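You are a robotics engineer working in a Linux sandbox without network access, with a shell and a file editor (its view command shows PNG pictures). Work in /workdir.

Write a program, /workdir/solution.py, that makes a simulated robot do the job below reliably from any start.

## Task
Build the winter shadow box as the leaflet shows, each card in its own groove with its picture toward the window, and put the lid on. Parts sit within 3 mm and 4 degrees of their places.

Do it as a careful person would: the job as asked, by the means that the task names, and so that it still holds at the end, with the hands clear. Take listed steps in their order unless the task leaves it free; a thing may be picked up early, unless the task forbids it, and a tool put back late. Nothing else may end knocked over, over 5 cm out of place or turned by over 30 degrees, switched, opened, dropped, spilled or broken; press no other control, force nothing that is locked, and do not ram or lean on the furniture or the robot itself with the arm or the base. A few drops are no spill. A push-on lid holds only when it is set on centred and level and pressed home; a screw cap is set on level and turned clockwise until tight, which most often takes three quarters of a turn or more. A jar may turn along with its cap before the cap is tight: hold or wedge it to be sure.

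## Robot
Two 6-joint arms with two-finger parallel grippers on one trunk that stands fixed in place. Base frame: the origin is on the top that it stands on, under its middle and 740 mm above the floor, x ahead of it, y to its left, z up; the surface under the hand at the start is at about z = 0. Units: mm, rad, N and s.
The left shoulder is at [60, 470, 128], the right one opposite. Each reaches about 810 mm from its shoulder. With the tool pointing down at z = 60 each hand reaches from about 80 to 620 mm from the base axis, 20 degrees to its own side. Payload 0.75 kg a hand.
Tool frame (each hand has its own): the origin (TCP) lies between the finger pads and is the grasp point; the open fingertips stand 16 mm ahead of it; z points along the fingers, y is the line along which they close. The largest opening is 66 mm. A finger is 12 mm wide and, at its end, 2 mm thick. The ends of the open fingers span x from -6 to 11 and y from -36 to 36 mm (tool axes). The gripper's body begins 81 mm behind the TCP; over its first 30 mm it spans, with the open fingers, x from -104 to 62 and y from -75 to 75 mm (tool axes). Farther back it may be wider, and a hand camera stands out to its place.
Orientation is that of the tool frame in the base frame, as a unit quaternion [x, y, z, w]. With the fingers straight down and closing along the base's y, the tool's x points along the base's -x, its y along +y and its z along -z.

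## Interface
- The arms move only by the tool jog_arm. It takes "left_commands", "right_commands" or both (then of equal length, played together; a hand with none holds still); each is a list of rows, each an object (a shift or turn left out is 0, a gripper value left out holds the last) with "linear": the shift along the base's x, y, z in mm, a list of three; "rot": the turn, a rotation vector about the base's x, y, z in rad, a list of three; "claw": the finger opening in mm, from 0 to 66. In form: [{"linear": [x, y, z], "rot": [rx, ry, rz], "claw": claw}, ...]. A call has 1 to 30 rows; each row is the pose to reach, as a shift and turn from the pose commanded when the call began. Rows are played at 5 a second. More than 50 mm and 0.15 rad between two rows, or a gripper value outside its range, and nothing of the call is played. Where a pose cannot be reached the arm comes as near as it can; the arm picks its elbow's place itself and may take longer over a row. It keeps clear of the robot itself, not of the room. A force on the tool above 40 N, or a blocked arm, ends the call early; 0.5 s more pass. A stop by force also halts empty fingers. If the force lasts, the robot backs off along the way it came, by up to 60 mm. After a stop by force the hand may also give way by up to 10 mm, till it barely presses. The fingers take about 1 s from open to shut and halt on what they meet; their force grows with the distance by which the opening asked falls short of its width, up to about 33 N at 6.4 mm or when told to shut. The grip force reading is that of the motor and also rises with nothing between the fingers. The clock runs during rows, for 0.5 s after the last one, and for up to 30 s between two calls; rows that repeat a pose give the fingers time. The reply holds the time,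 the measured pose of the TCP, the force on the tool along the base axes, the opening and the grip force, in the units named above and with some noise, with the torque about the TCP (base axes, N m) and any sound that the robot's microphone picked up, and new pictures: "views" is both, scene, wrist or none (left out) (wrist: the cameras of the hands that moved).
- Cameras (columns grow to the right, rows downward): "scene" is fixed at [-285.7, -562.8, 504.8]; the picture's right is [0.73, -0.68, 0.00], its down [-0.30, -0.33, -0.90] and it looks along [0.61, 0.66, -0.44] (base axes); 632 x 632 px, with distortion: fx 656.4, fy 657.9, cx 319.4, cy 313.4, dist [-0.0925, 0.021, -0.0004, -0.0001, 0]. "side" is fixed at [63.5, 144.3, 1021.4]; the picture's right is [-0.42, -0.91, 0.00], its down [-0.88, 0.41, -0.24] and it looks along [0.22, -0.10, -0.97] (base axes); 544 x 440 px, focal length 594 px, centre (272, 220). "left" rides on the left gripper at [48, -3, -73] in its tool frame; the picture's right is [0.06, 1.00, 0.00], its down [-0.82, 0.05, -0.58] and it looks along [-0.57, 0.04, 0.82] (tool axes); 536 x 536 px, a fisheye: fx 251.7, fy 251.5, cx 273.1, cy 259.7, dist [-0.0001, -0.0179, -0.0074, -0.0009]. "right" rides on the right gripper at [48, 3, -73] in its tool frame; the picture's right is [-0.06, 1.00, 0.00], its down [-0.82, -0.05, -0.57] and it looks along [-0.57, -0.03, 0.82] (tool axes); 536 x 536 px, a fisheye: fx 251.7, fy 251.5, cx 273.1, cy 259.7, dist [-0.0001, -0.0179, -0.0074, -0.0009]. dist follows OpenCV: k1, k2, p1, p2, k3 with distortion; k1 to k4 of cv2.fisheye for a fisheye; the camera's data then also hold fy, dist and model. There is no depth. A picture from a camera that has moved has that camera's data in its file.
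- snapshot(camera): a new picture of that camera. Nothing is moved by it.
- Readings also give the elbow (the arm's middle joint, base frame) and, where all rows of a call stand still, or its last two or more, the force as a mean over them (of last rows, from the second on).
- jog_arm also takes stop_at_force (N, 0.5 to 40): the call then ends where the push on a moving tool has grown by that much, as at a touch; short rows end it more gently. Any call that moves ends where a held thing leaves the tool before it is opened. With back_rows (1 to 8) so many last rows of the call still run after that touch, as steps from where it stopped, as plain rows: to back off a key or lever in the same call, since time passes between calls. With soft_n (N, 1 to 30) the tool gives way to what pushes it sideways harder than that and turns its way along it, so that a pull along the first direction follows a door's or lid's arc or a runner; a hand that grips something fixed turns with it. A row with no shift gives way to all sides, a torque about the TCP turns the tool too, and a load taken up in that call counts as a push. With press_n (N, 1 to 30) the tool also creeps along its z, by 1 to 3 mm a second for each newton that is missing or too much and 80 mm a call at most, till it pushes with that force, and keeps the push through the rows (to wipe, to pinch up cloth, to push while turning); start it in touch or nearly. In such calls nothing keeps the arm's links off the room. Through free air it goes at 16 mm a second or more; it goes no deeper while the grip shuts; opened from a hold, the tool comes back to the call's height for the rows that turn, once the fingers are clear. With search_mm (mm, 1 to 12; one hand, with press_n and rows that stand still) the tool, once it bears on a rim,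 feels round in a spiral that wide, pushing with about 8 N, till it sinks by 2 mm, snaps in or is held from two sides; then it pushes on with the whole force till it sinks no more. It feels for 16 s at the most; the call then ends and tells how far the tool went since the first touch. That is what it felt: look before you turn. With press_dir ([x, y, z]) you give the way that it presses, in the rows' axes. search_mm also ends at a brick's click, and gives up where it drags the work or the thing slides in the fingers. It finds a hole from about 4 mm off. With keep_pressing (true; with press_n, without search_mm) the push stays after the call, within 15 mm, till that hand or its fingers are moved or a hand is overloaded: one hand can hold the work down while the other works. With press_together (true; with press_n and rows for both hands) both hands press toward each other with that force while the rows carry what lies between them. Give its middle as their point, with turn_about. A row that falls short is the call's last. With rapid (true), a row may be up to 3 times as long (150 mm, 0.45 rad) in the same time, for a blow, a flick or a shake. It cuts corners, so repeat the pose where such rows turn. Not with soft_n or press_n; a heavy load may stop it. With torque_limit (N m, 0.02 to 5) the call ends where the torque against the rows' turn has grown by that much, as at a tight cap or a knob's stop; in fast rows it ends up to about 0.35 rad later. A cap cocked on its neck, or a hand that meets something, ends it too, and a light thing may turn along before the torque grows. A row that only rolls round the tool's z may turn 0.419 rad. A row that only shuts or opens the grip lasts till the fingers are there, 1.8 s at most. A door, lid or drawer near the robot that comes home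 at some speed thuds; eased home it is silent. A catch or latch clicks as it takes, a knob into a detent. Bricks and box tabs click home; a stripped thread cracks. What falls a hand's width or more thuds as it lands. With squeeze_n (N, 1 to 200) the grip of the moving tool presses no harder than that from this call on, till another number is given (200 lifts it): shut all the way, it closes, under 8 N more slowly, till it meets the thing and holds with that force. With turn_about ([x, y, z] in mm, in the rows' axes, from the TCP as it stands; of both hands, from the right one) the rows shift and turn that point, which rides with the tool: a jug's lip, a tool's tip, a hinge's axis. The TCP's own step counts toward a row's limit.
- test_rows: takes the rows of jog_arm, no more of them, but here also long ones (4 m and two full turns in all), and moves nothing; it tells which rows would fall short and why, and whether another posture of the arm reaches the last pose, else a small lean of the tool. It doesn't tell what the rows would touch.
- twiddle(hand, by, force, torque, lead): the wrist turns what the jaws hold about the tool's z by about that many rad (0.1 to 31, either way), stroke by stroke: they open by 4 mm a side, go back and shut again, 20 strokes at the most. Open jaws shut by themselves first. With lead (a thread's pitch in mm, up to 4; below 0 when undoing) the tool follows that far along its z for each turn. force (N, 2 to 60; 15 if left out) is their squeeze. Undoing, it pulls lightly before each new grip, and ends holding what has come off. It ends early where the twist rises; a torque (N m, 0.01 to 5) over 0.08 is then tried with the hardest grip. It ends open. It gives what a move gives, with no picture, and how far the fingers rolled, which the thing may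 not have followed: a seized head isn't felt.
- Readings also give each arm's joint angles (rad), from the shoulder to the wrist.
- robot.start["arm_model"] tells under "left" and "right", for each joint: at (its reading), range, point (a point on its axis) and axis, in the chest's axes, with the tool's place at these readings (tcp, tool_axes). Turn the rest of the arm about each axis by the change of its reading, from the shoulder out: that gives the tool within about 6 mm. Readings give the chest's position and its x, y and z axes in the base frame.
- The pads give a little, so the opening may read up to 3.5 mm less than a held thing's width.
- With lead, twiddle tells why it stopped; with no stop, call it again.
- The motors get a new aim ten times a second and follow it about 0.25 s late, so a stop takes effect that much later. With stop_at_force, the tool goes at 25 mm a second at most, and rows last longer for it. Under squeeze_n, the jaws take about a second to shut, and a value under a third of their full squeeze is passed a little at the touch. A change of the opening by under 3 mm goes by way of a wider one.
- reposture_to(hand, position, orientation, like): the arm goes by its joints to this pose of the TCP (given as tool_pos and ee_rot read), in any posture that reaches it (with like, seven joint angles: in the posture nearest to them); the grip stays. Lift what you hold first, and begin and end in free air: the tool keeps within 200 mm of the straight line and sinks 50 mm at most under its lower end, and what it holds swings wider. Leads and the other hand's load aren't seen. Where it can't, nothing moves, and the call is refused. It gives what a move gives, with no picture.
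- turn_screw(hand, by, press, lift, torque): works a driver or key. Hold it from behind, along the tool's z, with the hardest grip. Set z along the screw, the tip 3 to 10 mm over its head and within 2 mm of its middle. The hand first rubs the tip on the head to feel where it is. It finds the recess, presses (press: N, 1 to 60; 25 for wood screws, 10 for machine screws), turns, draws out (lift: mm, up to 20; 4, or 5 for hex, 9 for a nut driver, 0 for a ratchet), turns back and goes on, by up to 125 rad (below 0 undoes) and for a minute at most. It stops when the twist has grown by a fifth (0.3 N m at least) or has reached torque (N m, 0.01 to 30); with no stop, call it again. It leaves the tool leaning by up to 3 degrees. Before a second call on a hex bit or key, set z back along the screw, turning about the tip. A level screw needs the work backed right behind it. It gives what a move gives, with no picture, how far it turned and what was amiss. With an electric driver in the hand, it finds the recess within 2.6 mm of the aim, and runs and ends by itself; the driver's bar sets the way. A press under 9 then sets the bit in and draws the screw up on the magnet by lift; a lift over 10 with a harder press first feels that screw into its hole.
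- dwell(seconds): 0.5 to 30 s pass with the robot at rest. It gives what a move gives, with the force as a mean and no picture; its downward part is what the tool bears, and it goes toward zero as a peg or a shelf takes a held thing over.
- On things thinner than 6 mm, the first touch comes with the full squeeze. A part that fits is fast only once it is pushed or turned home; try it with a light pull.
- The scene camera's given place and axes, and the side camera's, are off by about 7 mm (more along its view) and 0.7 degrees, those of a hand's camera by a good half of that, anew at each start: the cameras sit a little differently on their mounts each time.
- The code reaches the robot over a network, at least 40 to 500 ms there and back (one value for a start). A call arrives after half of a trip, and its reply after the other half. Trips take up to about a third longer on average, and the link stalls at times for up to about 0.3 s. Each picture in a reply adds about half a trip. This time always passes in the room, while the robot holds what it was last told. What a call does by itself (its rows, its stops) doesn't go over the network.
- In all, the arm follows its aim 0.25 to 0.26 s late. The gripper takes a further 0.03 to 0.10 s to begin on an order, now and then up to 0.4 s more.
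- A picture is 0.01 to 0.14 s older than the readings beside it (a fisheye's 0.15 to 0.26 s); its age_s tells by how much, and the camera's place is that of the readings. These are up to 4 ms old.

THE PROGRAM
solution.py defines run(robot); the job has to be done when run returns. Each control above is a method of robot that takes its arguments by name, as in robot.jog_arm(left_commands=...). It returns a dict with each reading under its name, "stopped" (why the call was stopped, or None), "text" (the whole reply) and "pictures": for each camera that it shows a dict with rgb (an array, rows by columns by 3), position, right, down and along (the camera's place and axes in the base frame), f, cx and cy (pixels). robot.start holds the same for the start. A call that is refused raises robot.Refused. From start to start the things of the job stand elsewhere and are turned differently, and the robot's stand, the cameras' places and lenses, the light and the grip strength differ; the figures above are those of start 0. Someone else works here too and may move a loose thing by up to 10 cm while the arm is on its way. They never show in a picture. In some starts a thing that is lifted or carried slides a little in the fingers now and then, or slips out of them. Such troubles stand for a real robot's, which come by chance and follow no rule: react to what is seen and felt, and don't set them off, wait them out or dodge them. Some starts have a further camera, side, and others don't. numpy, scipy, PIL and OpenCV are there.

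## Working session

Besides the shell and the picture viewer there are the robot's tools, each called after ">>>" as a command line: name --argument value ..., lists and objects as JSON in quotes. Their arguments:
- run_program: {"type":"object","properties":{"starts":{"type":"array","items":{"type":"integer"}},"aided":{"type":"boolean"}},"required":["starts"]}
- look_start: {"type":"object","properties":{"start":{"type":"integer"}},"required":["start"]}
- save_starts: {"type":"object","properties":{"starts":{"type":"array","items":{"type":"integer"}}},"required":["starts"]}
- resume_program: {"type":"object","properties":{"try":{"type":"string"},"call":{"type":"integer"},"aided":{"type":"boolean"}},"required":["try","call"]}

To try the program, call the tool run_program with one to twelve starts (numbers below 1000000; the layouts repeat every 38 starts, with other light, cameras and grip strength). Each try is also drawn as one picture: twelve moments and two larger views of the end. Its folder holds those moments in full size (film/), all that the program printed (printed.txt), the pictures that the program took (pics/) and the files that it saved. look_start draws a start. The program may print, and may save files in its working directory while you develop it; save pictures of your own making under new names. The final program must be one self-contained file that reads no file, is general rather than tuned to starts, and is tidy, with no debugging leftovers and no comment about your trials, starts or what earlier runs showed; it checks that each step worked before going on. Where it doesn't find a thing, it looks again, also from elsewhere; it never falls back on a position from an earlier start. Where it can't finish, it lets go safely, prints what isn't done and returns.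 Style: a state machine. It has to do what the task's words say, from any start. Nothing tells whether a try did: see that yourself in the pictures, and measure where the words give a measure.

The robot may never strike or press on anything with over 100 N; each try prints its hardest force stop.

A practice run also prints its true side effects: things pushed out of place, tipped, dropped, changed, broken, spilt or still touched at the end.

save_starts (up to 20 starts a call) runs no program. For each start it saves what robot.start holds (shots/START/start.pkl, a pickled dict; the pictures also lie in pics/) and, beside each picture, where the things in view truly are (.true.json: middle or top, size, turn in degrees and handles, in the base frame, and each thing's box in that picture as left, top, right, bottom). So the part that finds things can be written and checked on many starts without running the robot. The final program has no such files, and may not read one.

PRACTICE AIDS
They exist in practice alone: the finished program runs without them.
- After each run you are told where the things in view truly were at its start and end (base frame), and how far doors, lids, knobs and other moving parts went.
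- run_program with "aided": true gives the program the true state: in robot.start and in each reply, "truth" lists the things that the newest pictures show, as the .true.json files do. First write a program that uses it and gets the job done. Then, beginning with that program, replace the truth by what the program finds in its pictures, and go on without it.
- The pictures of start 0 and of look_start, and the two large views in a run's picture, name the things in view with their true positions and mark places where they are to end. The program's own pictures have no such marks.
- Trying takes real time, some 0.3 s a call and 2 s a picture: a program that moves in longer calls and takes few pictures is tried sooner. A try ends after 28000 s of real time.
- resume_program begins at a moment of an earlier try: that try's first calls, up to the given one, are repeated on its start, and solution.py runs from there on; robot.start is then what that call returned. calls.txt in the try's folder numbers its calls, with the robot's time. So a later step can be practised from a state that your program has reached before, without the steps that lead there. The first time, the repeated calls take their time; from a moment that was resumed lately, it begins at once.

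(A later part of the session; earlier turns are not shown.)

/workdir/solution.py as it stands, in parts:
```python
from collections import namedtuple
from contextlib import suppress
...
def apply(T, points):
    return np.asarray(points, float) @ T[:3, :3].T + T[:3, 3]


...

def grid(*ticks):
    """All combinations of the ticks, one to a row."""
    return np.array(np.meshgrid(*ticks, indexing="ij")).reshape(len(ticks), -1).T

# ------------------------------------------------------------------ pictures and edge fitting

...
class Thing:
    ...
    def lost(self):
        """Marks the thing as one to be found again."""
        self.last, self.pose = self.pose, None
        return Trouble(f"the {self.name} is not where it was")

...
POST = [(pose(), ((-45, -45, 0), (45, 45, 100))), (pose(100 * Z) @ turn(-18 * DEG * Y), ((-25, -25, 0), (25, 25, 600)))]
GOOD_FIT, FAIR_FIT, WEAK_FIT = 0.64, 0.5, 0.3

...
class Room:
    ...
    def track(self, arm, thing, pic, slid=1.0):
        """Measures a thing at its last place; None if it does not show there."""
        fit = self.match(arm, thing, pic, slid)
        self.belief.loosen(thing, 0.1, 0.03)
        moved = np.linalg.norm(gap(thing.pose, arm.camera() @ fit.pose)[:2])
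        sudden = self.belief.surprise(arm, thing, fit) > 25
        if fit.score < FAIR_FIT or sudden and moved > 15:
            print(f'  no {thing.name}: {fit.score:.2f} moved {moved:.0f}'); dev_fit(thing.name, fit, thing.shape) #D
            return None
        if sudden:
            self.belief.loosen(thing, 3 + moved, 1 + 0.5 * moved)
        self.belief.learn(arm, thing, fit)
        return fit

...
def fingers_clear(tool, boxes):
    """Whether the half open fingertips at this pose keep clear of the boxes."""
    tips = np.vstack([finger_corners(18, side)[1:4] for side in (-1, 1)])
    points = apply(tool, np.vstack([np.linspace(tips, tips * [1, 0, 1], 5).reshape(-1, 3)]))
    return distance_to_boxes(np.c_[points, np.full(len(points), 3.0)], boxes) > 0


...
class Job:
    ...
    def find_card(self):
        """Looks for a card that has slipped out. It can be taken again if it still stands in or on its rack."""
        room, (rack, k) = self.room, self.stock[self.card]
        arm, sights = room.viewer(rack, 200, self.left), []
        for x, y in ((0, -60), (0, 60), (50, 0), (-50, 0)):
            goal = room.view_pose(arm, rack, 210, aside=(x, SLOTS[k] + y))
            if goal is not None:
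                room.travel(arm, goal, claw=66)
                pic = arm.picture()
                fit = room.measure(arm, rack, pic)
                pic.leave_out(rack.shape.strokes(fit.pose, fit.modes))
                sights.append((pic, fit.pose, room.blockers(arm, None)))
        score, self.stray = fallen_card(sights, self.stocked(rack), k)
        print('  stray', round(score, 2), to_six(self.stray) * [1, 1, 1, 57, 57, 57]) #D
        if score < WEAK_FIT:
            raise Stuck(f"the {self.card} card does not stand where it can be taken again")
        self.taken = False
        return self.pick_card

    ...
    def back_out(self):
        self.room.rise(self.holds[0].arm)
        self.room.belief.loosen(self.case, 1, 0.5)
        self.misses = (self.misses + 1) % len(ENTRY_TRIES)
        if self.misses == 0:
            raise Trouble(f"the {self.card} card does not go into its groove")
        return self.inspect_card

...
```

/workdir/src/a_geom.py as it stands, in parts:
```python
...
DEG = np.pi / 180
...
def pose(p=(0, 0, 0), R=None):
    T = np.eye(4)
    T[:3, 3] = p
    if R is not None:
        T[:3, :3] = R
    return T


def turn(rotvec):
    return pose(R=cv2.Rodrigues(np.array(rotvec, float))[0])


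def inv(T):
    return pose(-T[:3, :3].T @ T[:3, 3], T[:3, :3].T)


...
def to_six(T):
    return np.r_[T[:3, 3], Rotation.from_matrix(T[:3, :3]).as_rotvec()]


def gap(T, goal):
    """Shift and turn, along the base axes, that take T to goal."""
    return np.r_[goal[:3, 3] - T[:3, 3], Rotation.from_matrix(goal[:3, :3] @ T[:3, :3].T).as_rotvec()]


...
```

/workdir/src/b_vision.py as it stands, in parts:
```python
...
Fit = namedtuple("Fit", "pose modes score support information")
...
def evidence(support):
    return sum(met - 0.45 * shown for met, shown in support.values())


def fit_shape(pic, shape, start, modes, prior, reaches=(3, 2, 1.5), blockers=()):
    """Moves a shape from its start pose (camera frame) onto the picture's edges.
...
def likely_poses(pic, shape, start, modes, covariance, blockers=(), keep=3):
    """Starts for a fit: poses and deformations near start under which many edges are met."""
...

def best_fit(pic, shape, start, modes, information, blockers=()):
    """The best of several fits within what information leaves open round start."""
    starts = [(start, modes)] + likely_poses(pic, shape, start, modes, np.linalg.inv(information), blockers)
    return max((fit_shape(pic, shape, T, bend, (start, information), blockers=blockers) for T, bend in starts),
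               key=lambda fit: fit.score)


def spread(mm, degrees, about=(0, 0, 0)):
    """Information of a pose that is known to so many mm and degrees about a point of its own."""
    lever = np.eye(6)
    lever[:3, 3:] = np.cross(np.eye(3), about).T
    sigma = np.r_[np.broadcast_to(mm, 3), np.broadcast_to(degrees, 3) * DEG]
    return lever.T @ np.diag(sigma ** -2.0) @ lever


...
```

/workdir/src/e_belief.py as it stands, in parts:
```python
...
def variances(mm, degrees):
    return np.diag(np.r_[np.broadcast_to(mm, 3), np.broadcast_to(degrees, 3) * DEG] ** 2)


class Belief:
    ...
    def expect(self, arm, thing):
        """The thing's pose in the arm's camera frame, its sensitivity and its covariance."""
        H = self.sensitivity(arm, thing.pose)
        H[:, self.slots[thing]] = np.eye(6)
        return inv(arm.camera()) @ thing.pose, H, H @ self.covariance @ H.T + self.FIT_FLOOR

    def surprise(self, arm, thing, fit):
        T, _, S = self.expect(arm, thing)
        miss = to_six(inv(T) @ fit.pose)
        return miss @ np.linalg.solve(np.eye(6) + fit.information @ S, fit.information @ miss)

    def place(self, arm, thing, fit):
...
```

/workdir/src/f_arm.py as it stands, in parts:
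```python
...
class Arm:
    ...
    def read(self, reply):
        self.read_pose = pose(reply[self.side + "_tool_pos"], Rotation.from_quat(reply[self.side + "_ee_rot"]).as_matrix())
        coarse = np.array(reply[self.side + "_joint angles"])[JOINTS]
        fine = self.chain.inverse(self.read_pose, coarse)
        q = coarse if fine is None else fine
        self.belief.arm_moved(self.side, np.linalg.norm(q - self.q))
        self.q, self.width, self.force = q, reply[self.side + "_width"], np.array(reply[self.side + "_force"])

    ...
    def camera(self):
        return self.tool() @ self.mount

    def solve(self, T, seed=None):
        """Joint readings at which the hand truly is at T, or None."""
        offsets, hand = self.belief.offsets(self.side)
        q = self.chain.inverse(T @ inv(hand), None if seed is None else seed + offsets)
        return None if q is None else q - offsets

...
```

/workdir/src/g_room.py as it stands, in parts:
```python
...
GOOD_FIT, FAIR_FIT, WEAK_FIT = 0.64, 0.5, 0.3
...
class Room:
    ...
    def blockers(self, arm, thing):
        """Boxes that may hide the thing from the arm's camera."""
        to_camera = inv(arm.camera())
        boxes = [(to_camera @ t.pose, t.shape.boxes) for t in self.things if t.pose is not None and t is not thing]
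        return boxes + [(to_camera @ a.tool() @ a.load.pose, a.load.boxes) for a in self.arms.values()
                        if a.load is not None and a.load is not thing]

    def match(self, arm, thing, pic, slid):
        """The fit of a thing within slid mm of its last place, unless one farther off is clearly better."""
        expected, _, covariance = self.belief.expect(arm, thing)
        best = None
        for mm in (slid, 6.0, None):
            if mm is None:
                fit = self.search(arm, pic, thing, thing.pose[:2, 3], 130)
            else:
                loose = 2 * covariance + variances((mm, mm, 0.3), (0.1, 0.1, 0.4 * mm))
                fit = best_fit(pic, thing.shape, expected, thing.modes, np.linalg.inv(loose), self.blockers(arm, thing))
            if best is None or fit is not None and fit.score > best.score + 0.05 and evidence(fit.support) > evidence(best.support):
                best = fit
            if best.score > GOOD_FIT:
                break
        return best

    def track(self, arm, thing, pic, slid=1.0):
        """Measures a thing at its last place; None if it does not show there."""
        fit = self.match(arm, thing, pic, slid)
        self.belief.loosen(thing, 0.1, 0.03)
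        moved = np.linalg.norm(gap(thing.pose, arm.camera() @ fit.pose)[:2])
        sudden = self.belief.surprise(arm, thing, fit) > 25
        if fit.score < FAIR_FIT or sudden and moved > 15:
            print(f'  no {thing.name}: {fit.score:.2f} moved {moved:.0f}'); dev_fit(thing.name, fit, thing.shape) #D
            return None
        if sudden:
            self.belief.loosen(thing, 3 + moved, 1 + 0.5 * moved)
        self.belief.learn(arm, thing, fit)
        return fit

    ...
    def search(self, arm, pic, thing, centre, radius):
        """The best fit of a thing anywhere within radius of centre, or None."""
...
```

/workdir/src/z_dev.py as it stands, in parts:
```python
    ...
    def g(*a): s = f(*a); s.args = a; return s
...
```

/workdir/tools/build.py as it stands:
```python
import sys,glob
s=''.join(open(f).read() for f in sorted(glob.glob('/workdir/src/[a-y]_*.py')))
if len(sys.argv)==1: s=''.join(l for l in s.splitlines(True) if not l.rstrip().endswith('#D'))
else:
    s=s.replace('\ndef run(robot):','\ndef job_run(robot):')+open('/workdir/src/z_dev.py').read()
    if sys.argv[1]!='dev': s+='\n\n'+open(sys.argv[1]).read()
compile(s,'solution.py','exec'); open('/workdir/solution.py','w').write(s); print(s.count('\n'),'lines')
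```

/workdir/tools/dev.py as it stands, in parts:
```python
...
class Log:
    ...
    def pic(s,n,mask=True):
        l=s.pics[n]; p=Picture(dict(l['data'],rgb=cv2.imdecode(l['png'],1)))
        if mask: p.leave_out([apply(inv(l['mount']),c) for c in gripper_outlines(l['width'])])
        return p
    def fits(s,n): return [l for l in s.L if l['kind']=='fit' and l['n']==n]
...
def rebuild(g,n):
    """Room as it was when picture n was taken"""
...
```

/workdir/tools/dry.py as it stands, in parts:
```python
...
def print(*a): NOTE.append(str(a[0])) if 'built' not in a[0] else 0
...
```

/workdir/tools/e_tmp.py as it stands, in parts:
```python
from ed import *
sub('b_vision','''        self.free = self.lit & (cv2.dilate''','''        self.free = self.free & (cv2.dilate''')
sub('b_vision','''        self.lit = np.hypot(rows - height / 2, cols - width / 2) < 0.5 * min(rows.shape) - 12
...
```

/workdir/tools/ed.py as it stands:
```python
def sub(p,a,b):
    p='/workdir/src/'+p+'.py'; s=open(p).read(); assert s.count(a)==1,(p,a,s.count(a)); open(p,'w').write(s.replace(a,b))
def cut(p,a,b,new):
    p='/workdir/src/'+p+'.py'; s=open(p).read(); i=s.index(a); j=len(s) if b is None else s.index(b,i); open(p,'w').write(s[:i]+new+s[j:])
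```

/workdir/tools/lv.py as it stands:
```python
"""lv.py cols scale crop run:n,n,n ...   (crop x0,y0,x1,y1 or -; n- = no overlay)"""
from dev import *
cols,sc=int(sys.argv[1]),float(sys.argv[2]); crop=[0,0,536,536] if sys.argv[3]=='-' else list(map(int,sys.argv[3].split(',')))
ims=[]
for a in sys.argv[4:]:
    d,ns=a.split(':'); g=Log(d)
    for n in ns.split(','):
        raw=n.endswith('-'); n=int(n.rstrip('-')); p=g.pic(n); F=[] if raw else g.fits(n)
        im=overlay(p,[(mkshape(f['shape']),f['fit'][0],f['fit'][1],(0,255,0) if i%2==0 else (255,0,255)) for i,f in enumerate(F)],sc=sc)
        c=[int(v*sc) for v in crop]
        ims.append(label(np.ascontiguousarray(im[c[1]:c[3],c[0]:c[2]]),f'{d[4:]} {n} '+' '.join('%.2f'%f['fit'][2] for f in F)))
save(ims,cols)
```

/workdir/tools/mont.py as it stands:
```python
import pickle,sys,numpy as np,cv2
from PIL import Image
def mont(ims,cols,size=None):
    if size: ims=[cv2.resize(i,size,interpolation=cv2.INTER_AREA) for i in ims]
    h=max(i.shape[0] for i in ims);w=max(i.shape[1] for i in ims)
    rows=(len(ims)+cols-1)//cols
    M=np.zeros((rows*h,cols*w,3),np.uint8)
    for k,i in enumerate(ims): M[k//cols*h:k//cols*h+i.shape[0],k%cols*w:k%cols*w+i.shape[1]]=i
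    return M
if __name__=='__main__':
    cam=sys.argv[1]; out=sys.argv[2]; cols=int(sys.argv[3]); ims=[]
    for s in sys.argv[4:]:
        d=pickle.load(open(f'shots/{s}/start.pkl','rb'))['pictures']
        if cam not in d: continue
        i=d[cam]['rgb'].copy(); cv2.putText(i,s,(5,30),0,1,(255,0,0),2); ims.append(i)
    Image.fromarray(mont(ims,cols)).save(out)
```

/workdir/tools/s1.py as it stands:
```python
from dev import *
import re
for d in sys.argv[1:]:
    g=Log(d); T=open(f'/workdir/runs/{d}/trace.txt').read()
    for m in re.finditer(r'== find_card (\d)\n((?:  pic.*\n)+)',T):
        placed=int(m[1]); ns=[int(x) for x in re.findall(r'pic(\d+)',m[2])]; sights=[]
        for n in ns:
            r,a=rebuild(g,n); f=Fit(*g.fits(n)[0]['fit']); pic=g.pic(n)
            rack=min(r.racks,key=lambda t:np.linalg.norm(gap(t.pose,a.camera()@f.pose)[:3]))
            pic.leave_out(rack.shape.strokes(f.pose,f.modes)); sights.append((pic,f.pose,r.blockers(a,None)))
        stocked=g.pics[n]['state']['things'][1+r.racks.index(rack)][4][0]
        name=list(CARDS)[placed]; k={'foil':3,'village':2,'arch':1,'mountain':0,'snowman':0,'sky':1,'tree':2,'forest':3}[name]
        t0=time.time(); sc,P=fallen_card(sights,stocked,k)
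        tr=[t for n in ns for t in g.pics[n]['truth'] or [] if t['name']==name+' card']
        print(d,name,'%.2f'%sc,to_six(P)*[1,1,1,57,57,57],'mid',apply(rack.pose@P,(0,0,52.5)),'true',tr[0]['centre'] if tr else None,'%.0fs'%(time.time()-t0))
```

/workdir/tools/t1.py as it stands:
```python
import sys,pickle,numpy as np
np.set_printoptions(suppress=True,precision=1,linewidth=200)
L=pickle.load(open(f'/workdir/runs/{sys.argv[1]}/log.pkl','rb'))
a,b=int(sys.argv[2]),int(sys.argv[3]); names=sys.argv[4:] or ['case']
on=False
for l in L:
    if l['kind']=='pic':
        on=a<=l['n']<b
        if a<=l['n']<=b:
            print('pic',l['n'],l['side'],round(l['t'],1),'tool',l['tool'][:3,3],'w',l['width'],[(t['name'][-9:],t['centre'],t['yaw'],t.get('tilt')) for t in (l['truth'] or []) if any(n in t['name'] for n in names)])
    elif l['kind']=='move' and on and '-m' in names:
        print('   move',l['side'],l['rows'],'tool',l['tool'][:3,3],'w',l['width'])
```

```bash
cd /workdir/tools && timeout 560 python3 s1.py 022_start40 022_start43 022_start44 022_start47 022_start49 022_start51 025_start74 2>&1 | cut -c1-170; grep -n -A4 "left the tool" ../runs/020_start14/trace.txt | tail -2;  python3 t1.py 020_start14 38 42 mountain | cut -c1-140
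```

```text
022_start40 foil 0.55 [-14.06  59.97  15.5   -0.06   5.77  -0.12] mid [380.23 294.44  66.59] true [381.0, 293.0, 67.0] 3s
022_start40 village 0.65 [-22.43  19.35  18.93  23.04   1.71  -0.56] mid [333.32 336.    66.22] true [334.0, 334.0, 67.0] 4s
022_start43 foil 0.14 [ 0.3  63.02 22.97 39.33 -0.46 -0.41] mid [233.48 303.67  64.36] true [305.0, 254.0, 12.0] 3s
022_start44 foil 0.49 [-32.71  59.37  14.75  -0.47   8.8    0.16] mid [358.5  389.27  67.24] true [363.0, 389.0, 68.0] 3s
022_start44 foil 0.55 [-28.2   59.7   16.04  -0.31   5.9    0.18] mid [359.19 386.94  68.72] true [363.0, 389.0, 68.0] 3s
022_start44 village 0.65 [-24.85  21.34  14.07   0.03   6.35  -0.22] mid [320.99 378.66  66.9 ] true [323.0, 378.0, 67.0] 4s
022_start47 foil 0.56 [-38.07  59.73  17.4   -0.37   6.79  -0.55] mid [259.97 339.44  70.4 ] true [253.0, 347.0, 68.0] 3s
022_start47 village 0.70 [-28.78  21.43  14.85   0.34   6.78   0.08] mid [224.68 320.69  67.38] true [217.0, 326.0, 68.0] 4s
022_start49 foil 0.56 [-15.25  59.76  15.56  -0.53   5.98   0.02] mid [374.42 334.06  66.91] true [372.0, 337.0, 67.0] 3s
022_start49 village 0.69 [23.48 19.34 15.17 -0.5  -6.6  -0.2 ] mid [341.55 298.09  66.37] true [338.0, 301.0, 67.0] 4s
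022_start51 foil 0.55 [26.36 60.06 16.1  -0.17 -7.14  0.24] mid [381.47 220.66  68.14] true [380.0, 222.0, 67.0] 3s
022_start51 village 0.67 [19.79 21.32 14.02  0.13 -6.48 -0.12] mid [354.76 250.08  65.79] true [353.0, 252.0, 67.0] 4s
025_start74 foil 0.32 [ 8.87 73.09 20.49 24.02 -0.26  0.05] mid [281.04 288.37  69.35] true [380.0, 207.0, 1.0] 4s
025_start74 foil 0.32 [ 8.68 74.47 20.33 23.11 -0.38 -0.06] mid [282.9  288.83  69.7 ] true [380.0, 207.0, 1.0] 4s
025_start74 foil 0.42 [14.02 71.88 20.33 19.55  0.52  0.37] mid [293.38 281.11  70.61] true [380.0, 207.0, 1.0] 4s
025_start74 foil 0.33 [-0.65 48.41 19.69  7.34 -0.28 -0.21] mid [278.15 293.99  72.47] true [380.0, 207.0, 1.0] 3s
025_start74 foil 0.31 [-0.62 55.25 20.71 25.95 -0.12 -0.08] mid [268.9  292.15  68.43] true [380.0, 207.0, 1.0] 3s
110-== carry_card 2
111-setback: lost the mountain card
pic 38 left 331.1 tool [197.2 307.  136.8] w 17.9 [('tain card', [179.0, 330.0, 61.0], -67.0, 2)]
```

```bash
cd /workdir && grep -E "== (back_out|enter_card|lower_card|touch)|lowered|  aim|beyond|in hand|\[\('" runs/025_start62/trace.txt | awk '/arch|tree \[/{f=1} f' | grep -v "^== " | cut -c1-110 | head -60; grep -n "back_out" runs/025_start62/trace.txt | tr '\n' ' '
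```

```text
   tree [('left', -1, 15, 20, 14)]
  beyond 0.3 pushed 0.2
  aim [0.22 0.92 3.17 0.41 0.37 0.09]
  beyond -0.2 pushed -0.1
  aim [ 0.03  0.17 -0.17 -0.29  0.14  0.04]
  lowered 92 [ 0.08 -1.04 -0.55 -0.16  0.09 -0.12] [  4.  -10.1   5.1]
  lowered 70 [-0.04 -1.15  0.39 -0.24  0.21 -0.04] [ 1.  -0.1  4.3]
  lowered 45 [ 0.39 -1.41  0.94 -0.29  0.04 -0.19] [ 0.8 -0.4  3.8]
  lowered 9.315843522532887 [ 0.56 -0.27  0.4   0.17 -0.05  0.12] [-0.1  0.6  6.1]
   arch [('left', -1, 0, 32, 14)]
  beyond 1.2 pushed -2.6
  aim [ 0.24 -0.58 -1.46 -0.97 -1.2  -0.17]
  beyond -0.4 pushed -0.2
  aim [-0.17  0.19 -1.23 -0.43 -0.24 -0.12]
  lowered 92 [ -0.01  -3.86 -15.53  -2.86  -1.14   0.07] [ 0.3 -2.9 23.5]
  in hand [-0.88  2.49 -2.2   0.48 -0.51  0.56]
  beyond -2.4 pushed 1.2
  aim [ 0.18 -1.23 -2.13 -0.45  0.37 -0.71]
  beyond 0.0 pushed -0.3
  aim [ 0.21  0.41 -1.48  0.1  -0.3  -0.11]
  lowered 92 [  3.68  -2.48 -15.92  -2.67  -1.62  -0.02] [ 3.2 -5.5 25.9]
  in hand [ 1.49  4.56 -2.07  0.18 -0.44  0.7 ]
  beyond 0.9 pushed -0.3
  aim [ 0.19  0.25 -1.42 -0.22  0.17  0.04]
  lowered 92 [  0.74  -2.77 -13.87  -2.32  -1.08   0.23] [ 0.2 -5.2 20.5]
  in hand [-0.57  3.65 -0.92  0.57 -0.21  0.89]
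  beyond 0.2 pushed -0.5
  aim [ 0.2  -0.14  0.05 -0.21  0.05  0.18]
  lowered 92 [  0.57  -2.71 -12.84  -2.01  -0.94   0.25] [ 1.3 -5.7 19.9]
  in hand [-1.15  5.14  0.4   0.66  0.12  1.08]
  beyond 2.3 pushed -0.4
  aim [ 0.21  2.42 -1.04 -0.61  0.03 -0.44]
  beyond -0.6 pushed -0.4
  aim [-0.38  1.09 -1.96 -0.98  0.14 -0.23]
  beyond -1.2 pushed 0.8
  aim [-0.94 -3.89  3.72  0.19  0.08  0.44]
  beyond -0.5 pushed -2.9
  lowered 92 [-0.64 -1.58 -8.28 -1.42 -0.38  0.08] [ 0.8 -6.2 13.9]
  in hand [-1.87  2.36  4.21  0.34 -0.26  0.75]
  beyond 0.8 pushed -0.3
  aim [ 0.2   1.07 -1.48 -0.2  -0.11 -0.01]
  beyond -0.4 pushed -0.5
  aim [-0.2   0.95 -2.4  -0.46 -0.05  0.02]
  beyond -0.4 pushed 0.7
  aim [-0.19 -3.2   1.58  0.34  0.06  0.  ]
  beyond -0.1 pushed -0.2
  lowered 92 [ 0.05  0.37 -0.58  0.09 -0.12 -0.07] [  2.1 -10.6   4.6]
  lowered 70 [ 0.48  0.33 -0.57  0.05 -0.08  0.23] [-0.6 -0.2  4.6]
  lowered 45 [ 1.05 -0.2  -0.91 -0.   -0.32  0.09] [ 0.9 -0.2  6.8]
  lowered 19.900355866731303 [ 1.41  0.57 -0.24  0.13 -0.09  0.07] [ 1.3 -1.   4.8]
  lid in hand [ 0.27 -0.51  0.24 -0.57 -0.01 -0.2 ]
  lid in hand [ 0.08 -0.24 -0.01  0.1   0.07  0.07]
  aim [1 1] [-0.1  -0.14  0.65 -0.04 -0.04 -0.09]
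  lid in hand [ 0.23  0.79  0.09  1.5   0.03 -0.06]
  lid in hand [-0.18  0.17  0.07 -0.27  0.06  0.06]
  lid in hand [ 0.29 -0.17  1.15 -0.38 -0.11 -0.24]
  lid in hand [ 0.15  0.03 -0.1   0.16  0.09 -0.07]
  aim [-1 -1] [-0.51 -0.07 -0.22 -0.29 -0.24 -0.03]
  lid in hand [0.13 0.43 0.16 0.7  0.14 0.06]
264:== back_out 7 288:== back_out 7 308:== back_out 7 328:== back_out 7 359:== back_out 7 
```

```bash
cd /workdir && for d in runs/02[345]_start*; do python3 - $d <<'EOF'
import sys,re
T=open(sys.argv[1]+'/trace.txt').read()
if 'does not go into the case' in T or '--all' in sys.argv:
    i=T.index('== pick_lid'); 
    print(sys.argv[1][5:]); print('\n'.join(l[:100] for l in T[i:].splitlines() if re.match(r'  (lid |aim|down|pressed)|setback',l) and 'in hand' not in l))
EOF
done
```

```text
024_start58
  lid right 30 case
  aim [1 1] [-0.32  0.01 -0.73  0.2   0.29  0.02]
  down [ 2.04 -0.75  2.74  0.11 -0.34 -0.05] [-11.2 -23.5  -6.8]
  down [-1.02 -0.92 -5.33 -0.2   0.42  0.03] [ 9.5 24.7  4.1]
  pressed [3.76 5.04 3.57 4.85] [ 7.3 22.6  4.3]
setback: the lid does not go into the case
  lid right 30 case
setback: missed the lid's knob
  lid right 30 case
setback: the lid is not where it was
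  lid right 30 case
  aim [ 1 -1] [ 0.62  0.07  0.65  0.02 -0.4   0.02]
  down [ 4.32 -3.34  0.31 -0.24 -0.33 -0.6 ] [ 6.3 20.   1.5]
  down [ 0.02 -0.09 -1.19 -0.08 -0.12  0.21] [ -4.5 -14.1  -3.3]
  pressed [-0.78 -0.14 -0.49  0.15] [ 6.6 20.8  3.9]
  lid on case [-0.39  0.25 -0.71 -0.07]
025_start62
  lid right 30 case
  aim [1 1] [-0.1  -0.14  0.65 -0.04 -0.04 -0.09]
  down [ 4.4   2.52  0.97  0.13 -0.37  0.23] [ 1.8 18.6  1.1]
  down [-4.    1.68 -4.9   0.82  0.45 -0.33] [ -2.4 -15.9  -2.1]
  pressed [3.28 2.97 4.74 4.43] [-2.   5.7 16.3]
setback: the lid does not go into the case
  lid right 30 case
  aim [-1 -1] [-0.51 -0.07 -0.22 -0.29 -0.24 -0.03]
  down [-4.12 -1.01 -0.25  0.06  0.12  0.06] [ -2.5 -21.4  -5. ]
  down [ 1.47  0.99 -2.54  0.23 -0.04 -0.5 ] [ 2.3 19.7  2.5]
  pressed [-0.33 -0.65 -1.19 -1.51] [ 0.9  5.5 13.4]
  lid on case [-1.56  0.12 -2.91 -1.23]
025_start71
  lid right 30 case
  aim [1 1] [-0.33  0.76 -0.43  0.46 -0.13 -0.21]
  down [ 0.29  1.95 -2.32 -0.13 -0.23 -0.18] [ 5.  20.   3.1]
  down [-0.06 -3.69 -5.96 -0.79 -0.55  0.02] [ -0.9 -12.7  -0.2]
  pressed [-0.07  6.76 -0.69  6.15] [ 2.   6.5 15.4]
setback: the lid does not go into the case
  lid right 30 case
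  aim [-1 -1] [-0.31 -0.57 -0.94  0.04  0.29 -0.13]
  down [-2.3  -3.99  0.21 -0.15  0.24 -0.5 ] [ 3.8 21.5  1.6]
  down [ 0.06  0.41 -1.96  0.27  0.11  0.15] [ -2.2 -11.7  -1.7]
  pressed [-0.53  0.08 -1.03 -0.42] [ 0.1  3.6 14.4]
  lid on case [-0.74 -1.56  0.14 -0.68]
```

```bash
cd /workdir && sed -n 246,290p runs/025_start62/trace.txt | grep pic | cut -c1-120; cd tools; python3 t1.py 025_start62 72 84 case arch | cut -c1-170;  python3 lv.py 3 2.0 210,70,420,290 025_start62:68,74,75,76,77,78
```

```text
  pic73 l case 0.55 miss [ 0.38  0.15 -0.82 -0.06  0.04  0.13] sur 1 at [ 87.8 139.1  -1.7] 171.1 
  pic74 l case 0.55 miss [-0.02  0.24 -0.15  0.    0.03 -0.04] sur 0 at [ 87.8 139.1  -1.7] 171.1 
  pic75 l case 0.61 miss [ 0.62  2.16 -2.93 -0.4  -1.52 -0.39] sur 39 at [ 84.3 138.4  -2.7] 170.7 
  pic76 l case 0.59 miss [ 0.06  0.56 -1.84 -0.24 -0.25 -0.04] sur 16 at [ 84.  138.4  -3. ] 170.6 
  pic77 r case 0.66 miss [-0.92 -5.6   3.01 -0.62  1.46 -0.45] sur 18 at [ 83.1 139.3  -3. ] 170.2 
  pic79 l case 0.58 miss [-0.99  0.79 -2.94 -0.26 -0.08  0.05] sur 18 at [ 83.7 138.6  -3.4] 170.2 
  pic80 l case 0.56 miss [ 0.39  1.6  -2.45 -0.25 -0.11  0.07] sur 15 at [ 82.9 137.5  -3.8] 170.2 
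  pic81 l case 0.62 miss [-0.71 -0.09 -4.03 -0.09  0.16 -0.67] sur 41 at [ 83.7 137.9  -4.7] 169.4 
  pic82 l case 0.60 miss [ 0.57  0.57 -1.44 -0.26 -0.02 -0.05] sur 11 at [ 83.4 137.8  -4.9] 169.4 
  pic83 r case 0.65 miss [-0.93 -2.39  0.73  0.08  0.59 -0.03] sur 5 at [ 83.9 138.9  -4.8] 169.5 
pic 72 left 489.0 tool [297.1 156.7 137.9] w 18.5 [(' box case', [89.0, 139.0, 65.0], 171.0, 0), ('arch card', [310.0, 133.0, 61.0], -60.0, 2)]
pic 73 left 505.2 tool [129.9 172.  259.6] w 1.2 [(' box case', [89.0, 139.0, 65.0], 171.0, 0), ('arch card', [97.0, 176.0, 207.0], 172.0, 4)]
pic 74 left 507.9 tool [129.4 172.4 247.9] w 1.2 [(' box case', [89.0, 139.0, 65.0], 171.0, 0), ('arch card', [96.0, 177.0, 195.0], 172.0, 4)]
pic 75 left 511.6 tool [132.5 170.  237.4] w 1.2 [(' box case', [89.0, 140.0, 65.0], 171.0, 0), ('arch card', [99.0, 175.0, 185.0], 172.0, 5)]
pic 76 left 520.6 tool [134.  168.8 236.6] w 1.2 [(' box case', [89.0, 140.0, 65.0], 171.0, 0), ('arch card', [99.0, 174.0, 184.0], 172.0, 6)]
pic 77 right 531.3 tool [122.   33.4 302.3] w 66.0 [(' box case', [89.0, 140.0, 65.0], 171.0, 0), ('arch card', [96.0, 172.0, 203.0], 171.0, 3)]
pic 78 left 532.6 tool [126.8 169.6 258.2] w 1.2 [(' box case', [89.0, 140.0, 65.0], 171.0, 0), ('arch card', [96.0, 172.0, 203.0], 171.0, 3)]
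pic 79 left 541.1 tool [130.3 168.3 259.9] w 1.2 [(' box case', [89.0, 140.0, 65.0], 171.0, 0), ('arch card', [97.0, 174.0, 206.0], 171.0, 5)]
pic 80 left 543.9 tool [129.4 166.5 247.2] w 1.2 [(' box case', [89.0, 140.0, 65.0], 171.0, 0), ('arch card', [96.0, 173.0, 193.0], 171.0, 5)]
pic 81 left 547.8 tool [131.9 164.6 237.9] w 1.2 [(' box case', [90.0, 140.0, 65.0], 170.0, 0), ('arch card', [99.0, 171.0, 183.0], 171.0, 6)]
pic 82 left 555.3 tool [130.4 164.4 238.4] w 1.2 [(' box case', [90.0, 140.0, 65.0], 170.0, 0), ('arch card', [98.0, 172.0, 183.0], 171.0, 5)]
pic 83 right 566.6 tool [112.4  86.5 276.9] w 66.0 [(' box case', [90.0, 141.0, 65.0], 170.0, 0), ('arch card', [97.0, 171.0, 203.0], 170.0, 2)]
pic 84 left 567.8 tool [126.5 166.7 260. ] w 1.2 [(' box case', [90.0, 141.0, 65.0], 170.0, 0), ('arch card', [97.0, 171.0, 203.0], 170.0, 2)]
```

View /workdir/v/a.png

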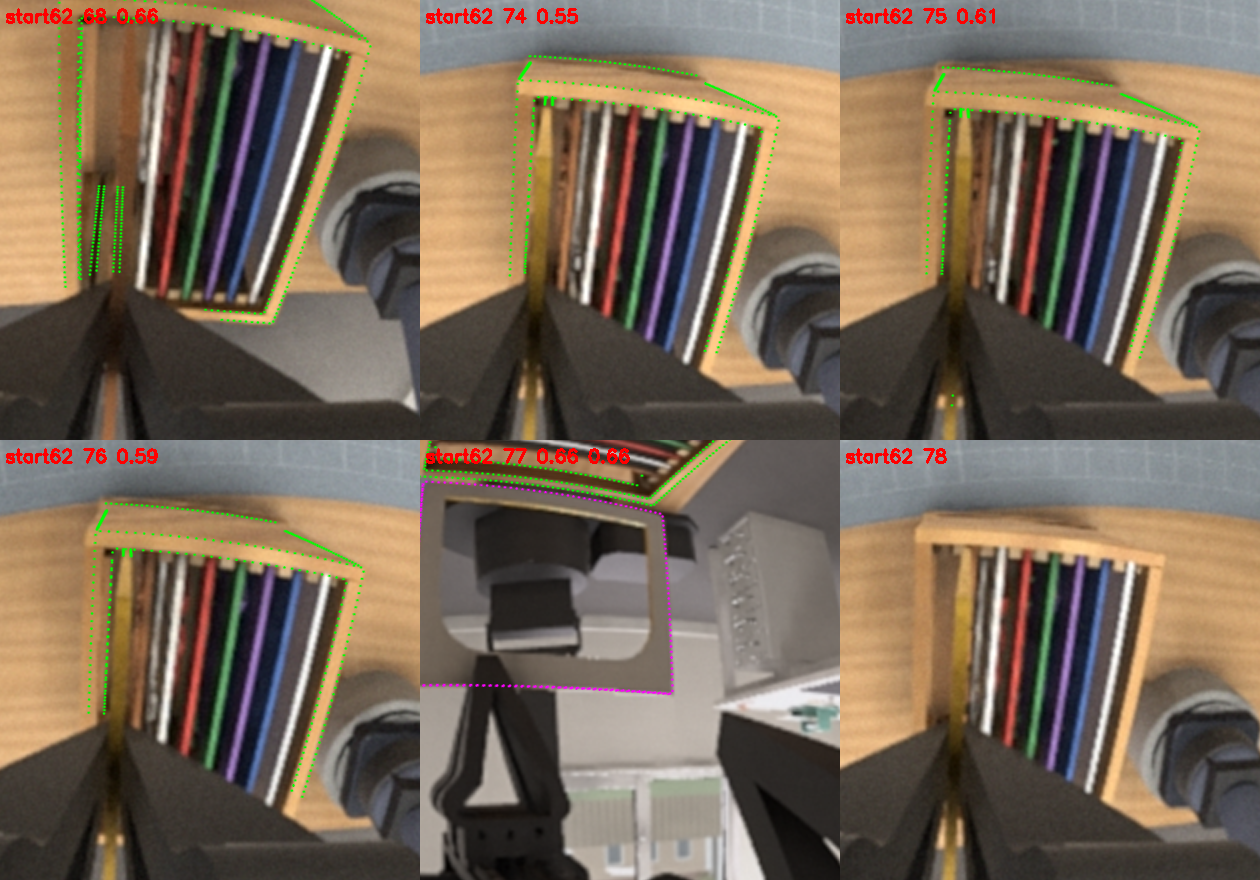

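```bash
cd /workdir && python3 - <<'EOF'
import glob,re,numpy as np
tot=0
for d in sorted(glob.glob('runs/02[345]_start*')):
    out=[]; st=''
    for l in open(d+'/trace.txt'):
        if l.startswith('=='): st=l.split()[1]
        m=re.match(r'  pic(\d+) (\w) (\w+) ([\d.]+) miss \[(.*?)\] sur (\d+)',l)
        if m and st not in('find',):
            tot+=1; v=np.array(m[5].split(),float)
            if int(m[6])>=13: out.append(f'{m[1]}{m[2]}{m[3][0]}:{m[6]}(z{v[2]:.1f})')
    if out: print(d[5:],' '.join(out))
print(tot)
EOF
sed -n 40,60p tools/dev.py
```

```text
023_start14 65rr:18(z0.2)
023_start45 24lc:15(z1.0) 75rc:16(z2.0) 126ll:25(z-0.8)
023_start46 22lc:13(z-1.7) 32lc:47(z0.0) 80lc:19(z0.1) 104lc:15(z-0.1) 112lc:15(z0.0)
023_start48 24lc:15(z0.6) 27lc:13(z0.3) 44lc:24(z0.5) 46lc:13(z0.1) 98lc:19(z0.6) 101lc:24(z-0.3)
023_start52 76lc:23(z-0.1)
023_start54 21lc:16(z0.7)
024_start56 82lc:15(z0.7) 101ll:13(z-2.3)
024_start57 57lc:18(z0.4)
024_start60 82lr:19(z-1.2)
024_start61 15rc:17(z1.1)
024_start62 73lc:22(z-2.5) 76lc:34(z-2.3) 77lc:16(z-1.6) 92lc:16(z4.7)
024_start66 86ll:30(z-2.1)
025_start62 75lc:39(z-2.9) 76lc:16(z-1.8) 77rc:18(z3.0) 79lc:18(z-2.9) 80lc:15(z-2.5) 81lc:41(z-4.0) 87lc:16(z-2.5) 96lc:92(z5.8) 97lc:32(z-4.1) 98lc:52(z-4.8) 99lc:150(z6.5) 100lc:56(z3.8) 101rc:14(z-2.4) 105lc:16(z-2.1) 106lc:70(z-5.3) 107lc:95(z5.0) 108lc:20(z-1.3) 110lc:18(z1.5)
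025_start70 52rr:16(z-1.2) 93rr:20(z-0.7)
025_start71 74lr:23(z-0.5)
025_start72 85rc:16(z1.8)
025_start74 17rr:17(z-0.7)
2572
    b.covariance=st['cov'].copy(); b.errors={k:v.copy() for k,v in st['errors'].items()}; b.slots={(al[k] if isinstance(k,int) else k):v for k,v in st['slots'].items()}
    r.things=[]
    for t,(P,last,modes,size,args,present) in zip(al,st['things']):
        t.pose,t.last,t.modes,t.size=P,last,modes,size
        if args is not None: t.shape=(case_shape if t.name=='case' else rack_shape)(*args)
        if present: r.things.append(t)
    for side,(q,w,m,ld) in st['arms'].items():
        a=r.arms[side]; a.q,a.width,a.mount=q.copy(),w,m
        if ld is not None: a.load=Load(ld[1] if isinstance(ld[1],str) else 'card' if ld[1][1][1]<2 else 'lid',ld[0]); a.load.corner=ld[2]
    return r,r.arms[g.pics[n]['side']]
```

```bash
cd /workdir/tools && cat > m1.py <<'EOF'
"""replay match on logged pictures"""
from dev import *
from multiprocessing import Pool
cv2.setNumThreads(1)
def one(job):
    d,ns=job; g=Log(d); out=[]
    for n in sorted(g.pics):
        if ns and n not in ns: continue
        F=[f for f in g.fits(n) if f['name']=='case' and f['expected'] is not None]
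        if not F or g.pics[n]['state']['things'][0][0] is None: continue
        r,a=rebuild(g,n); pic=g.pic(n); old=Fit(*F[0]['fit']); t0=time.process_time()
        new=r.match(a,r.case,pic,1.0); top=pose((0,0,134)); E=r.belief.expect(a,r.case)[0]
        m=lambda f: to_six(inv(E@top)@f.pose@top)*[1,1,1,57,57,57]
        if ns or np.abs(m(old)-m(new))[:3].max()>0.8:
            out.append(f'{d[4:]} {n} old {old.score:.2f} {m(old).round(1)} s{r.belief.surprise(a,r.case,old):.0f} | new {new.score:.2f} {m(new).round(1)} s{r.belief.surprise(a,r.case,new):.0f}')
    return out
if __name__=='__main__':
    jobs=[]
    for s in sys.argv[1:]:
        d,_,ns=s.partition(':')
        for p in sorted(glob.glob('/workdir/runs/'+d)): jobs.append((p.split('/')[-1],[int(x) for x in ns.split(',') if x]))
    with Pool(4) as p:
        for o in p.imap(one,jobs):
            for l in o: print(l,flush=True)
EOF
nproc; python3 - <<'EOF'
from ed import *
cut('b_vision','def best_fit(','def spread(','''def nearby_fits(pic, shape, start, modes, information, blockers=()):
    """Several fits within what information leaves open round start."""
    starts = [(start, modes)] + likely_poses(pic, shape, start, modes, np.linalg.inv(information), blockers)
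    return [fit_shape(pic, shape, T, bend, (start, information), blockers=blockers) for T, bend in starts]


def best_fit(*search):
    return max(nearby_fits(*search), key=lambda fit: fit.score)


''')
sub('e_belief','''    def surprise(self, arm, thing, fit):
        T, _, S = self.expect(arm, thing)
        miss = to_six(inv(T) @ fit.pose)
        return miss @ np.linalg.solve(np.eye(6) + fit.information @ S, fit.information @ miss)
''','''    def surprise(self, arm, thing, fit, slid=0.0):
        """The squared distance of a fit from what is expected, in standard deviations, if the thing may have slid."""
        T, _, S = self.expect(arm, thing)
        miss, S = to_six(inv(T) @ fit.pose), S + variances((slid, slid, 0.01 * slid), (0, 0, 0.4 * slid))
        return miss @ np.linalg.solve(np.eye(6) + fit.information @ S, fit.information @ miss)
''')
cut('g_room','    def match(self','    def track(self','''    def match(self, arm, thing, pic, slid):
        """The fit of a thing within slid mm of its last place, unless one farther off is clearly better."""
        def worth(fit):
            return fit.score - min(0.005 * self.belief.surprise(arm, thing, fit, slid=80), 0.2)

        expected, _, covariance = self.belief.expect(arm, thing)
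        best = None
        for mm in (slid, 6.0, None):
            if mm is None:
                fit = self.search(arm, pic, thing, thing.pose[:2, 3], 130) or best
            else:
                information = np.linalg.inv(2 * covariance + variances((mm, mm, 0.3), (0.1, 0.1, 0.4 * mm)))
                fit = max(nearby_fits(pic, thing.shape, expected, thing.modes, information, self.blockers(arm, thing)), key=worth)
            if best is None or worth(fit) > worth(best) + 0.05 and evidence(fit.support) > evidence(best.support):
                best = fit
            if worth(best) > GOOD_FIT:
                break
        return best

''')
EOF
python3 m1.py 024_start62:72,73,74,75,76,77,79 025_start62:73,74,75,76,79,80,81,87,96,97,99,106,107
```

```text
2
start62 72 old 0.57 [ 0.3  0.5 -0.5 -0.   0.   0.1] s1 | new 0.57 [ 0.3  0.5 -0.5 -0.   0.   0.1] s1
start62 73 old 0.55 [ 0.2  1.5 -2.5 -0.2  0.1 -0. ] s22 | new 0.53 [-0.1 -0.1 -0.1  0.   0.   0.1] s0
start62 74 old 0.59 [ 0.  -0.9  1.   0.1  0.  -0. ] s4 | new 0.59 [ 0.  -0.9  1.   0.1  0.  -0. ] s4
start62 75 old 0.53 [-0.2  0.5 -1.  -0.1  0.  -0.1] s5 | new 0.53 [-0.2  0.5 -1.  -0.1  0.  -0.1] s5
start62 76 old 0.59 [ 0.6  1.7 -2.3 -0.4 -1.4 -0.2] s137 | new 0.52 [-0.  -0.4  0.6  0.   0.1 -0.1] s2
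start62 77 old 0.57 [ 0.2  0.7 -1.6 -0.3 -0.3  0.1] s16 | new 0.57 [ 0.2  0.7 -1.6 -0.3 -0.3  0.1] s16
start62 73 old 0.55 [ 0.4  0.2 -0.8 -0.1  0.   0.1] s1 | new 0.55 [ 0.4  0.2 -0.8 -0.1  0.   0.1] s1
start62 74 old 0.55 [-0.   0.2 -0.1  0.   0.  -0. ] s0 | new 0.55 [-0.   0.2 -0.1  0.   0.  -0. ] s0
start62 75 old 0.61 [ 0.6  2.2 -2.9 -0.4 -1.5 -0.4] s108 | new 0.56 [-0.1 -0.1  0.5  0.1  0.  -0.3] s1
start62 76 old 0.59 [ 0.1  0.6 -1.8 -0.2 -0.3 -0. ] s16 | new 0.59 [ 0.1  0.6 -1.8 -0.2 -0.3 -0. ] s16
start62 79 old 0.58 [-1.   0.8 -2.9 -0.3 -0.1  0. ] s18 | new 0.58 [-1.5 -1.9  2.1  0.1 -0.1  0.1] s13
start62 80 old 0.56 [ 0.4  1.6 -2.4 -0.3 -0.1  0.1] s26 | new 0.56 [ 0.4  1.6 -2.4 -0.3 -0.1  0.1] s26
start62 81 old 0.62 [-0.7 -0.1 -4.  -0.1  0.2 -0.7] s48 | new 0.56 [-0.9 -0.2 -2.6 -0.3  0.1 -0.7] s21
start62 87 old 0.56 [ 0.3  1.2 -2.4 -0.3 -0.1  0. ] s16 | new 0.56 [ 0.3  1.2 -2.4 -0.3 -0.1  0. ] s16
start62 96 old 0.57 [-1.2 -3.7  5.8  1.2  1.6  0.3] s259 | new 0.51 [-0.2  1.5 -2.5 -0.4  0.2 -0.2] s24
start62 97 old 0.59 [ 0.8  2.5 -4.1  0.   0.3 -0.2] s40 | new 0.54 [ 0.1 -0.6  1.6  0.4  0.1 -0.3] s8
start62 99 old 0.61 [-0.9 -4.8  6.4  1.4 -0.   0.2] s293 | new 0.49 [-0.1  1.2 -0.1 -0.1  0.1 -0. ] s10
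start62 106 old 0.58 [ 0.5  1.9 -5.3  0.2  0.   0.1] s100 | new 0.51 [-0.2 -1.3  0.8  0.  -0.1 -0.1] s11
start62 107 old 0.58 [-0.8 -3.9  5.1  1.  -0.  -0.1] s180 | new 0.45 [-0.1 -0.7 -0.4  0.1  0.  -0.1] s5
```

```bash
cd /workdir/tools && cat > m2.py <<'EOF'
"""phantom scores: belief displaced; and true scores"""
from dev import *
from multiprocessing import Pool
cv2.setNumThreads(1)
def one(d):
    g=Log(d); out=[]; rng=np.random.default_rng(len(g.pics))
    for n in rng.permutation(sorted(g.pics))[:14]:
        F=[f for f in g.fits(n) if f['expected'] is not None]
        if not F or n<18: continue
        r,a=rebuild(g,n); pic=g.pic(n)
        th=min((t for t in r.things if t.pose is not None and t.name==F[0]['name']),key=lambda t:np.linalg.norm(gap(t.pose,F[0]['pose'])[:3]),default=None)
        if th is None: continue
        an,di=rng.uniform(0,6.28),rng.uniform(25,100)
        th.pose=pose((di*np.cos(an),di*np.sin(an),0))@th.pose@turn(rng.uniform(-10,10)*DEG*Z)
        f=r.match(a,th,pic,1.0); moved=np.linalg.norm(gap(th.pose,a.camera()@f.pose)[:2])
        out.append((th.name,F[0]['fit'][2],f.score,moved,di,r.belief.surprise(a,th,f)))
    return out
if __name__=='__main__':
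    with Pool(2) as p: R=sum(p.map(one,[p.split('/')[-1] for p in sorted(glob.glob('/workdir/runs/02[45]_start*'))]),[])
    print(len(R),'found far',sum(abs(r[3]-r[4])<8 and r[2]>0.5 for r in R))
    for r in sorted(R,key=lambda r:-r[2]):
        if r[3]<15 and r[2]>0.36: print('%s true %.2f phantom %.2f moved %.0f of %.0f sur %.0f'%r)
EOF
timeout 570 python3 m2.py; cd ..; cat runs/02[345]_start*/trace.txt | awk '/^  pic/ && $4<0.56 {print $3,$4}' | sort | uniq -c | tr '\n' ';'
```

```text
199 found far 185
rack true 0.85 phantom 0.48 moved 3 of 56 sur 731
      1 case 0.51;      1 case 0.52;      5 case 0.53;      9 case 0.54;      9 case 0.55;      1 lid 0.51;      1 lid 0.54;      1 rack 0.55;
```

```bash
cd /workdir/tools && python3 - <<'EOF'
from ed import *
sub('g_room',"GOOD_FIT, FAIR_FIT, WEAK_FIT = 0.64, 0.5, 0.3","GOOD_FIT, FAIR_FIT, POOR_FIT, WEAK_FIT = 0.64, 0.5, 0.45, 0.3")
sub('g_room',"        if fit.score < FAIR_FIT or sudden and moved > 15:","        if fit.score < (FAIR_FIT if sudden else 0.4) or sudden and moved > 15:")
sub('j_job',"        if score < WEAK_FIT:\n            raise Stuck","        if score < POOR_FIT:\n            raise Stuck")
sub('j_job','''        if self.misses == 0:
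            raise Trouble''','''        if self.misses == 0:
            self.case.lost()
            raise Trouble''')
sub('a_geom',"1e-12)\n\n\n\ndef grid","1e-12)\n\n\ndef grid")
sub('a_geom',"from collections import namedtuple",'''"""Builds the winter shadow box: eight cards into their grooves from the back wall forward, then the lid.

The hand cameras find the case, the card racks and the lid by fitting their edges. One Kalman filter
holds these poses together with the errors of the arms' readings, so each picture also corrects the arms.
The job itself is the state machine Job at the end of the file.
"""

from collections import namedtuple''')
sub('a_geom',".reshape(len(ticks), -1).T\n",".reshape(len(ticks), -1).T\n\n")
sub('i_plan',"apply(tool, np.vstack([np.linspace(tips, tips * [1, 0, 1], 5).reshape(-1, 3)]))","apply(tool, np.linspace(tips, tips * [1, 0, 1], 5).reshape(-1, 3))")
EOF
cd .. && python3 tools/build.py && awk 'length>120{n++} length>125{m++} END{print n,m}' solution.py && awk 'length>120{print FILENAME":"NR": "$0}' solution.py; python3 -m pyflakes solution.py 2>&1 | head; python3 - <<'EOF'
import ast,re,collections
s=open('/workdir/solution.py').read(); t=ast.parse(s)
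names=[n.name for n in ast.walk(t) if isinstance(n,(ast.FunctionDef,ast.ClassDef))]+[x.id for n in ast.walk(t) if isinstance(n,ast.Assign) for g in n.targets for x in ast.walk(g) if isinstance(x,ast.Name) and x.id.isupper()]
print([n for n in set(names) if len(re.findall(r'\b'+n+r'\b',s))<2])
print([m.start() for m in re.finditer(r'\n\n\n\n',s)], [s[:m.start()].count('\n') for m in re.finditer(r'[^\n]\n\n# ---------',s)])
EOF
```

```text
2092 lines
17 8
solution.py:317:         table = np.pad(np.max([np.roll(trust, k - 14, 1) * b for k, b in enumerate(bell) if b > 0.05], 0), ((0, 0), (1, 1)))
solution.py:426:     edges += [Edge((-60, -yi, 125), (60, -yi, 125), None, "window"), Edge((-60, -yo, 125), (60, -yo, 125), None, "window"),
solution.py:493:         edges += [Edge(root, tip, -side * Y, "inner"), Edge(tip, nose, -side * Y, "tip"), Edge(nail, back, side * Y, "back")]
solution.py:574:         knots = [self.shoulder, apply(frames[3], self.points[2]), apply(frames[3], self.wrist), (frames[6] @ self.tool)[:3, 3]]
solution.py:765:         self.read_pose = pose(reply[self.side + "_tool_pos"], Rotation.from_quat(reply[self.side + "_ee_rot"]).as_matrix())
solution.py:829:             rows = [{"linear": step[:3].tolist(), "rot": step[3:].tolist()} for step in (gap(self.command, T) for T in part)]
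solution.py:843:         return heading * drag - self.SAG * burden + np.where(heading, self.trim[(heading + 1) // 2, range(6)], self.trim.mean(0))
solution.py:917:                       + [(53, 0, -86, 18), (-60, 0, -115, 30), (-92, 0, -118, 34), (0, 0, -150, 48), (0, 0, -200, 45)], float)
solution.py:1090:                 fit = max(nearby_fits(pic, thing.shape, expected, thing.modes, information, self.blockers(arm, thing)), key=worth)
solution.py:1172:         fits = {angle: best_fit(pic, load.shape, hand @ about(PAD, angle * DEG * Y) @ load.pose, np.zeros(0), information, blockers)
solution.py:1333:              for tilt, offset in ((0, 32), (10, 25), (15, 20), (20, 20), (-10, 50), (20, 45), (30, 45)) for end in (1, -1)]
solution.py:1363:     """A lid's pose, raised, drawn in from a corner of the case, and tilted by part of the way down toward that corner."""
solution.py:1424:                 and self.can(arm, raised(seat, 4) @ G, dipped(raised(seat, 120), grip.end, 4) @ G, margin=margin, bend=bend)
solution.py:1438:                         and distance_apart(self.balls(giver.arm, card @ Gg)[-4:], self.balls(taker.arm, card @ Gt)[-4:]) > 60):
solution.py:1453:         pairs = sorted(([giver, taker] for taker in last for giver in first), key=lambda pair: -min(hands_apart(*pair), 30))
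solution.py:1576:                 room.scan(arm, [t.last[:2, 3] for t in wanted if t.last is not None] + [(x, out * y) for x, y in SPOTS], wanted)
solution.py:2003:         corners = [c for c in grid((1, -1), (1, -1)) if arm.room(lid_at(c, 0, 0, 1) @ inv(arm.load.pose)) > 0.05] or [np.ones(2)]
python3.13: No module named pyflakes
[]
[23418] []
```

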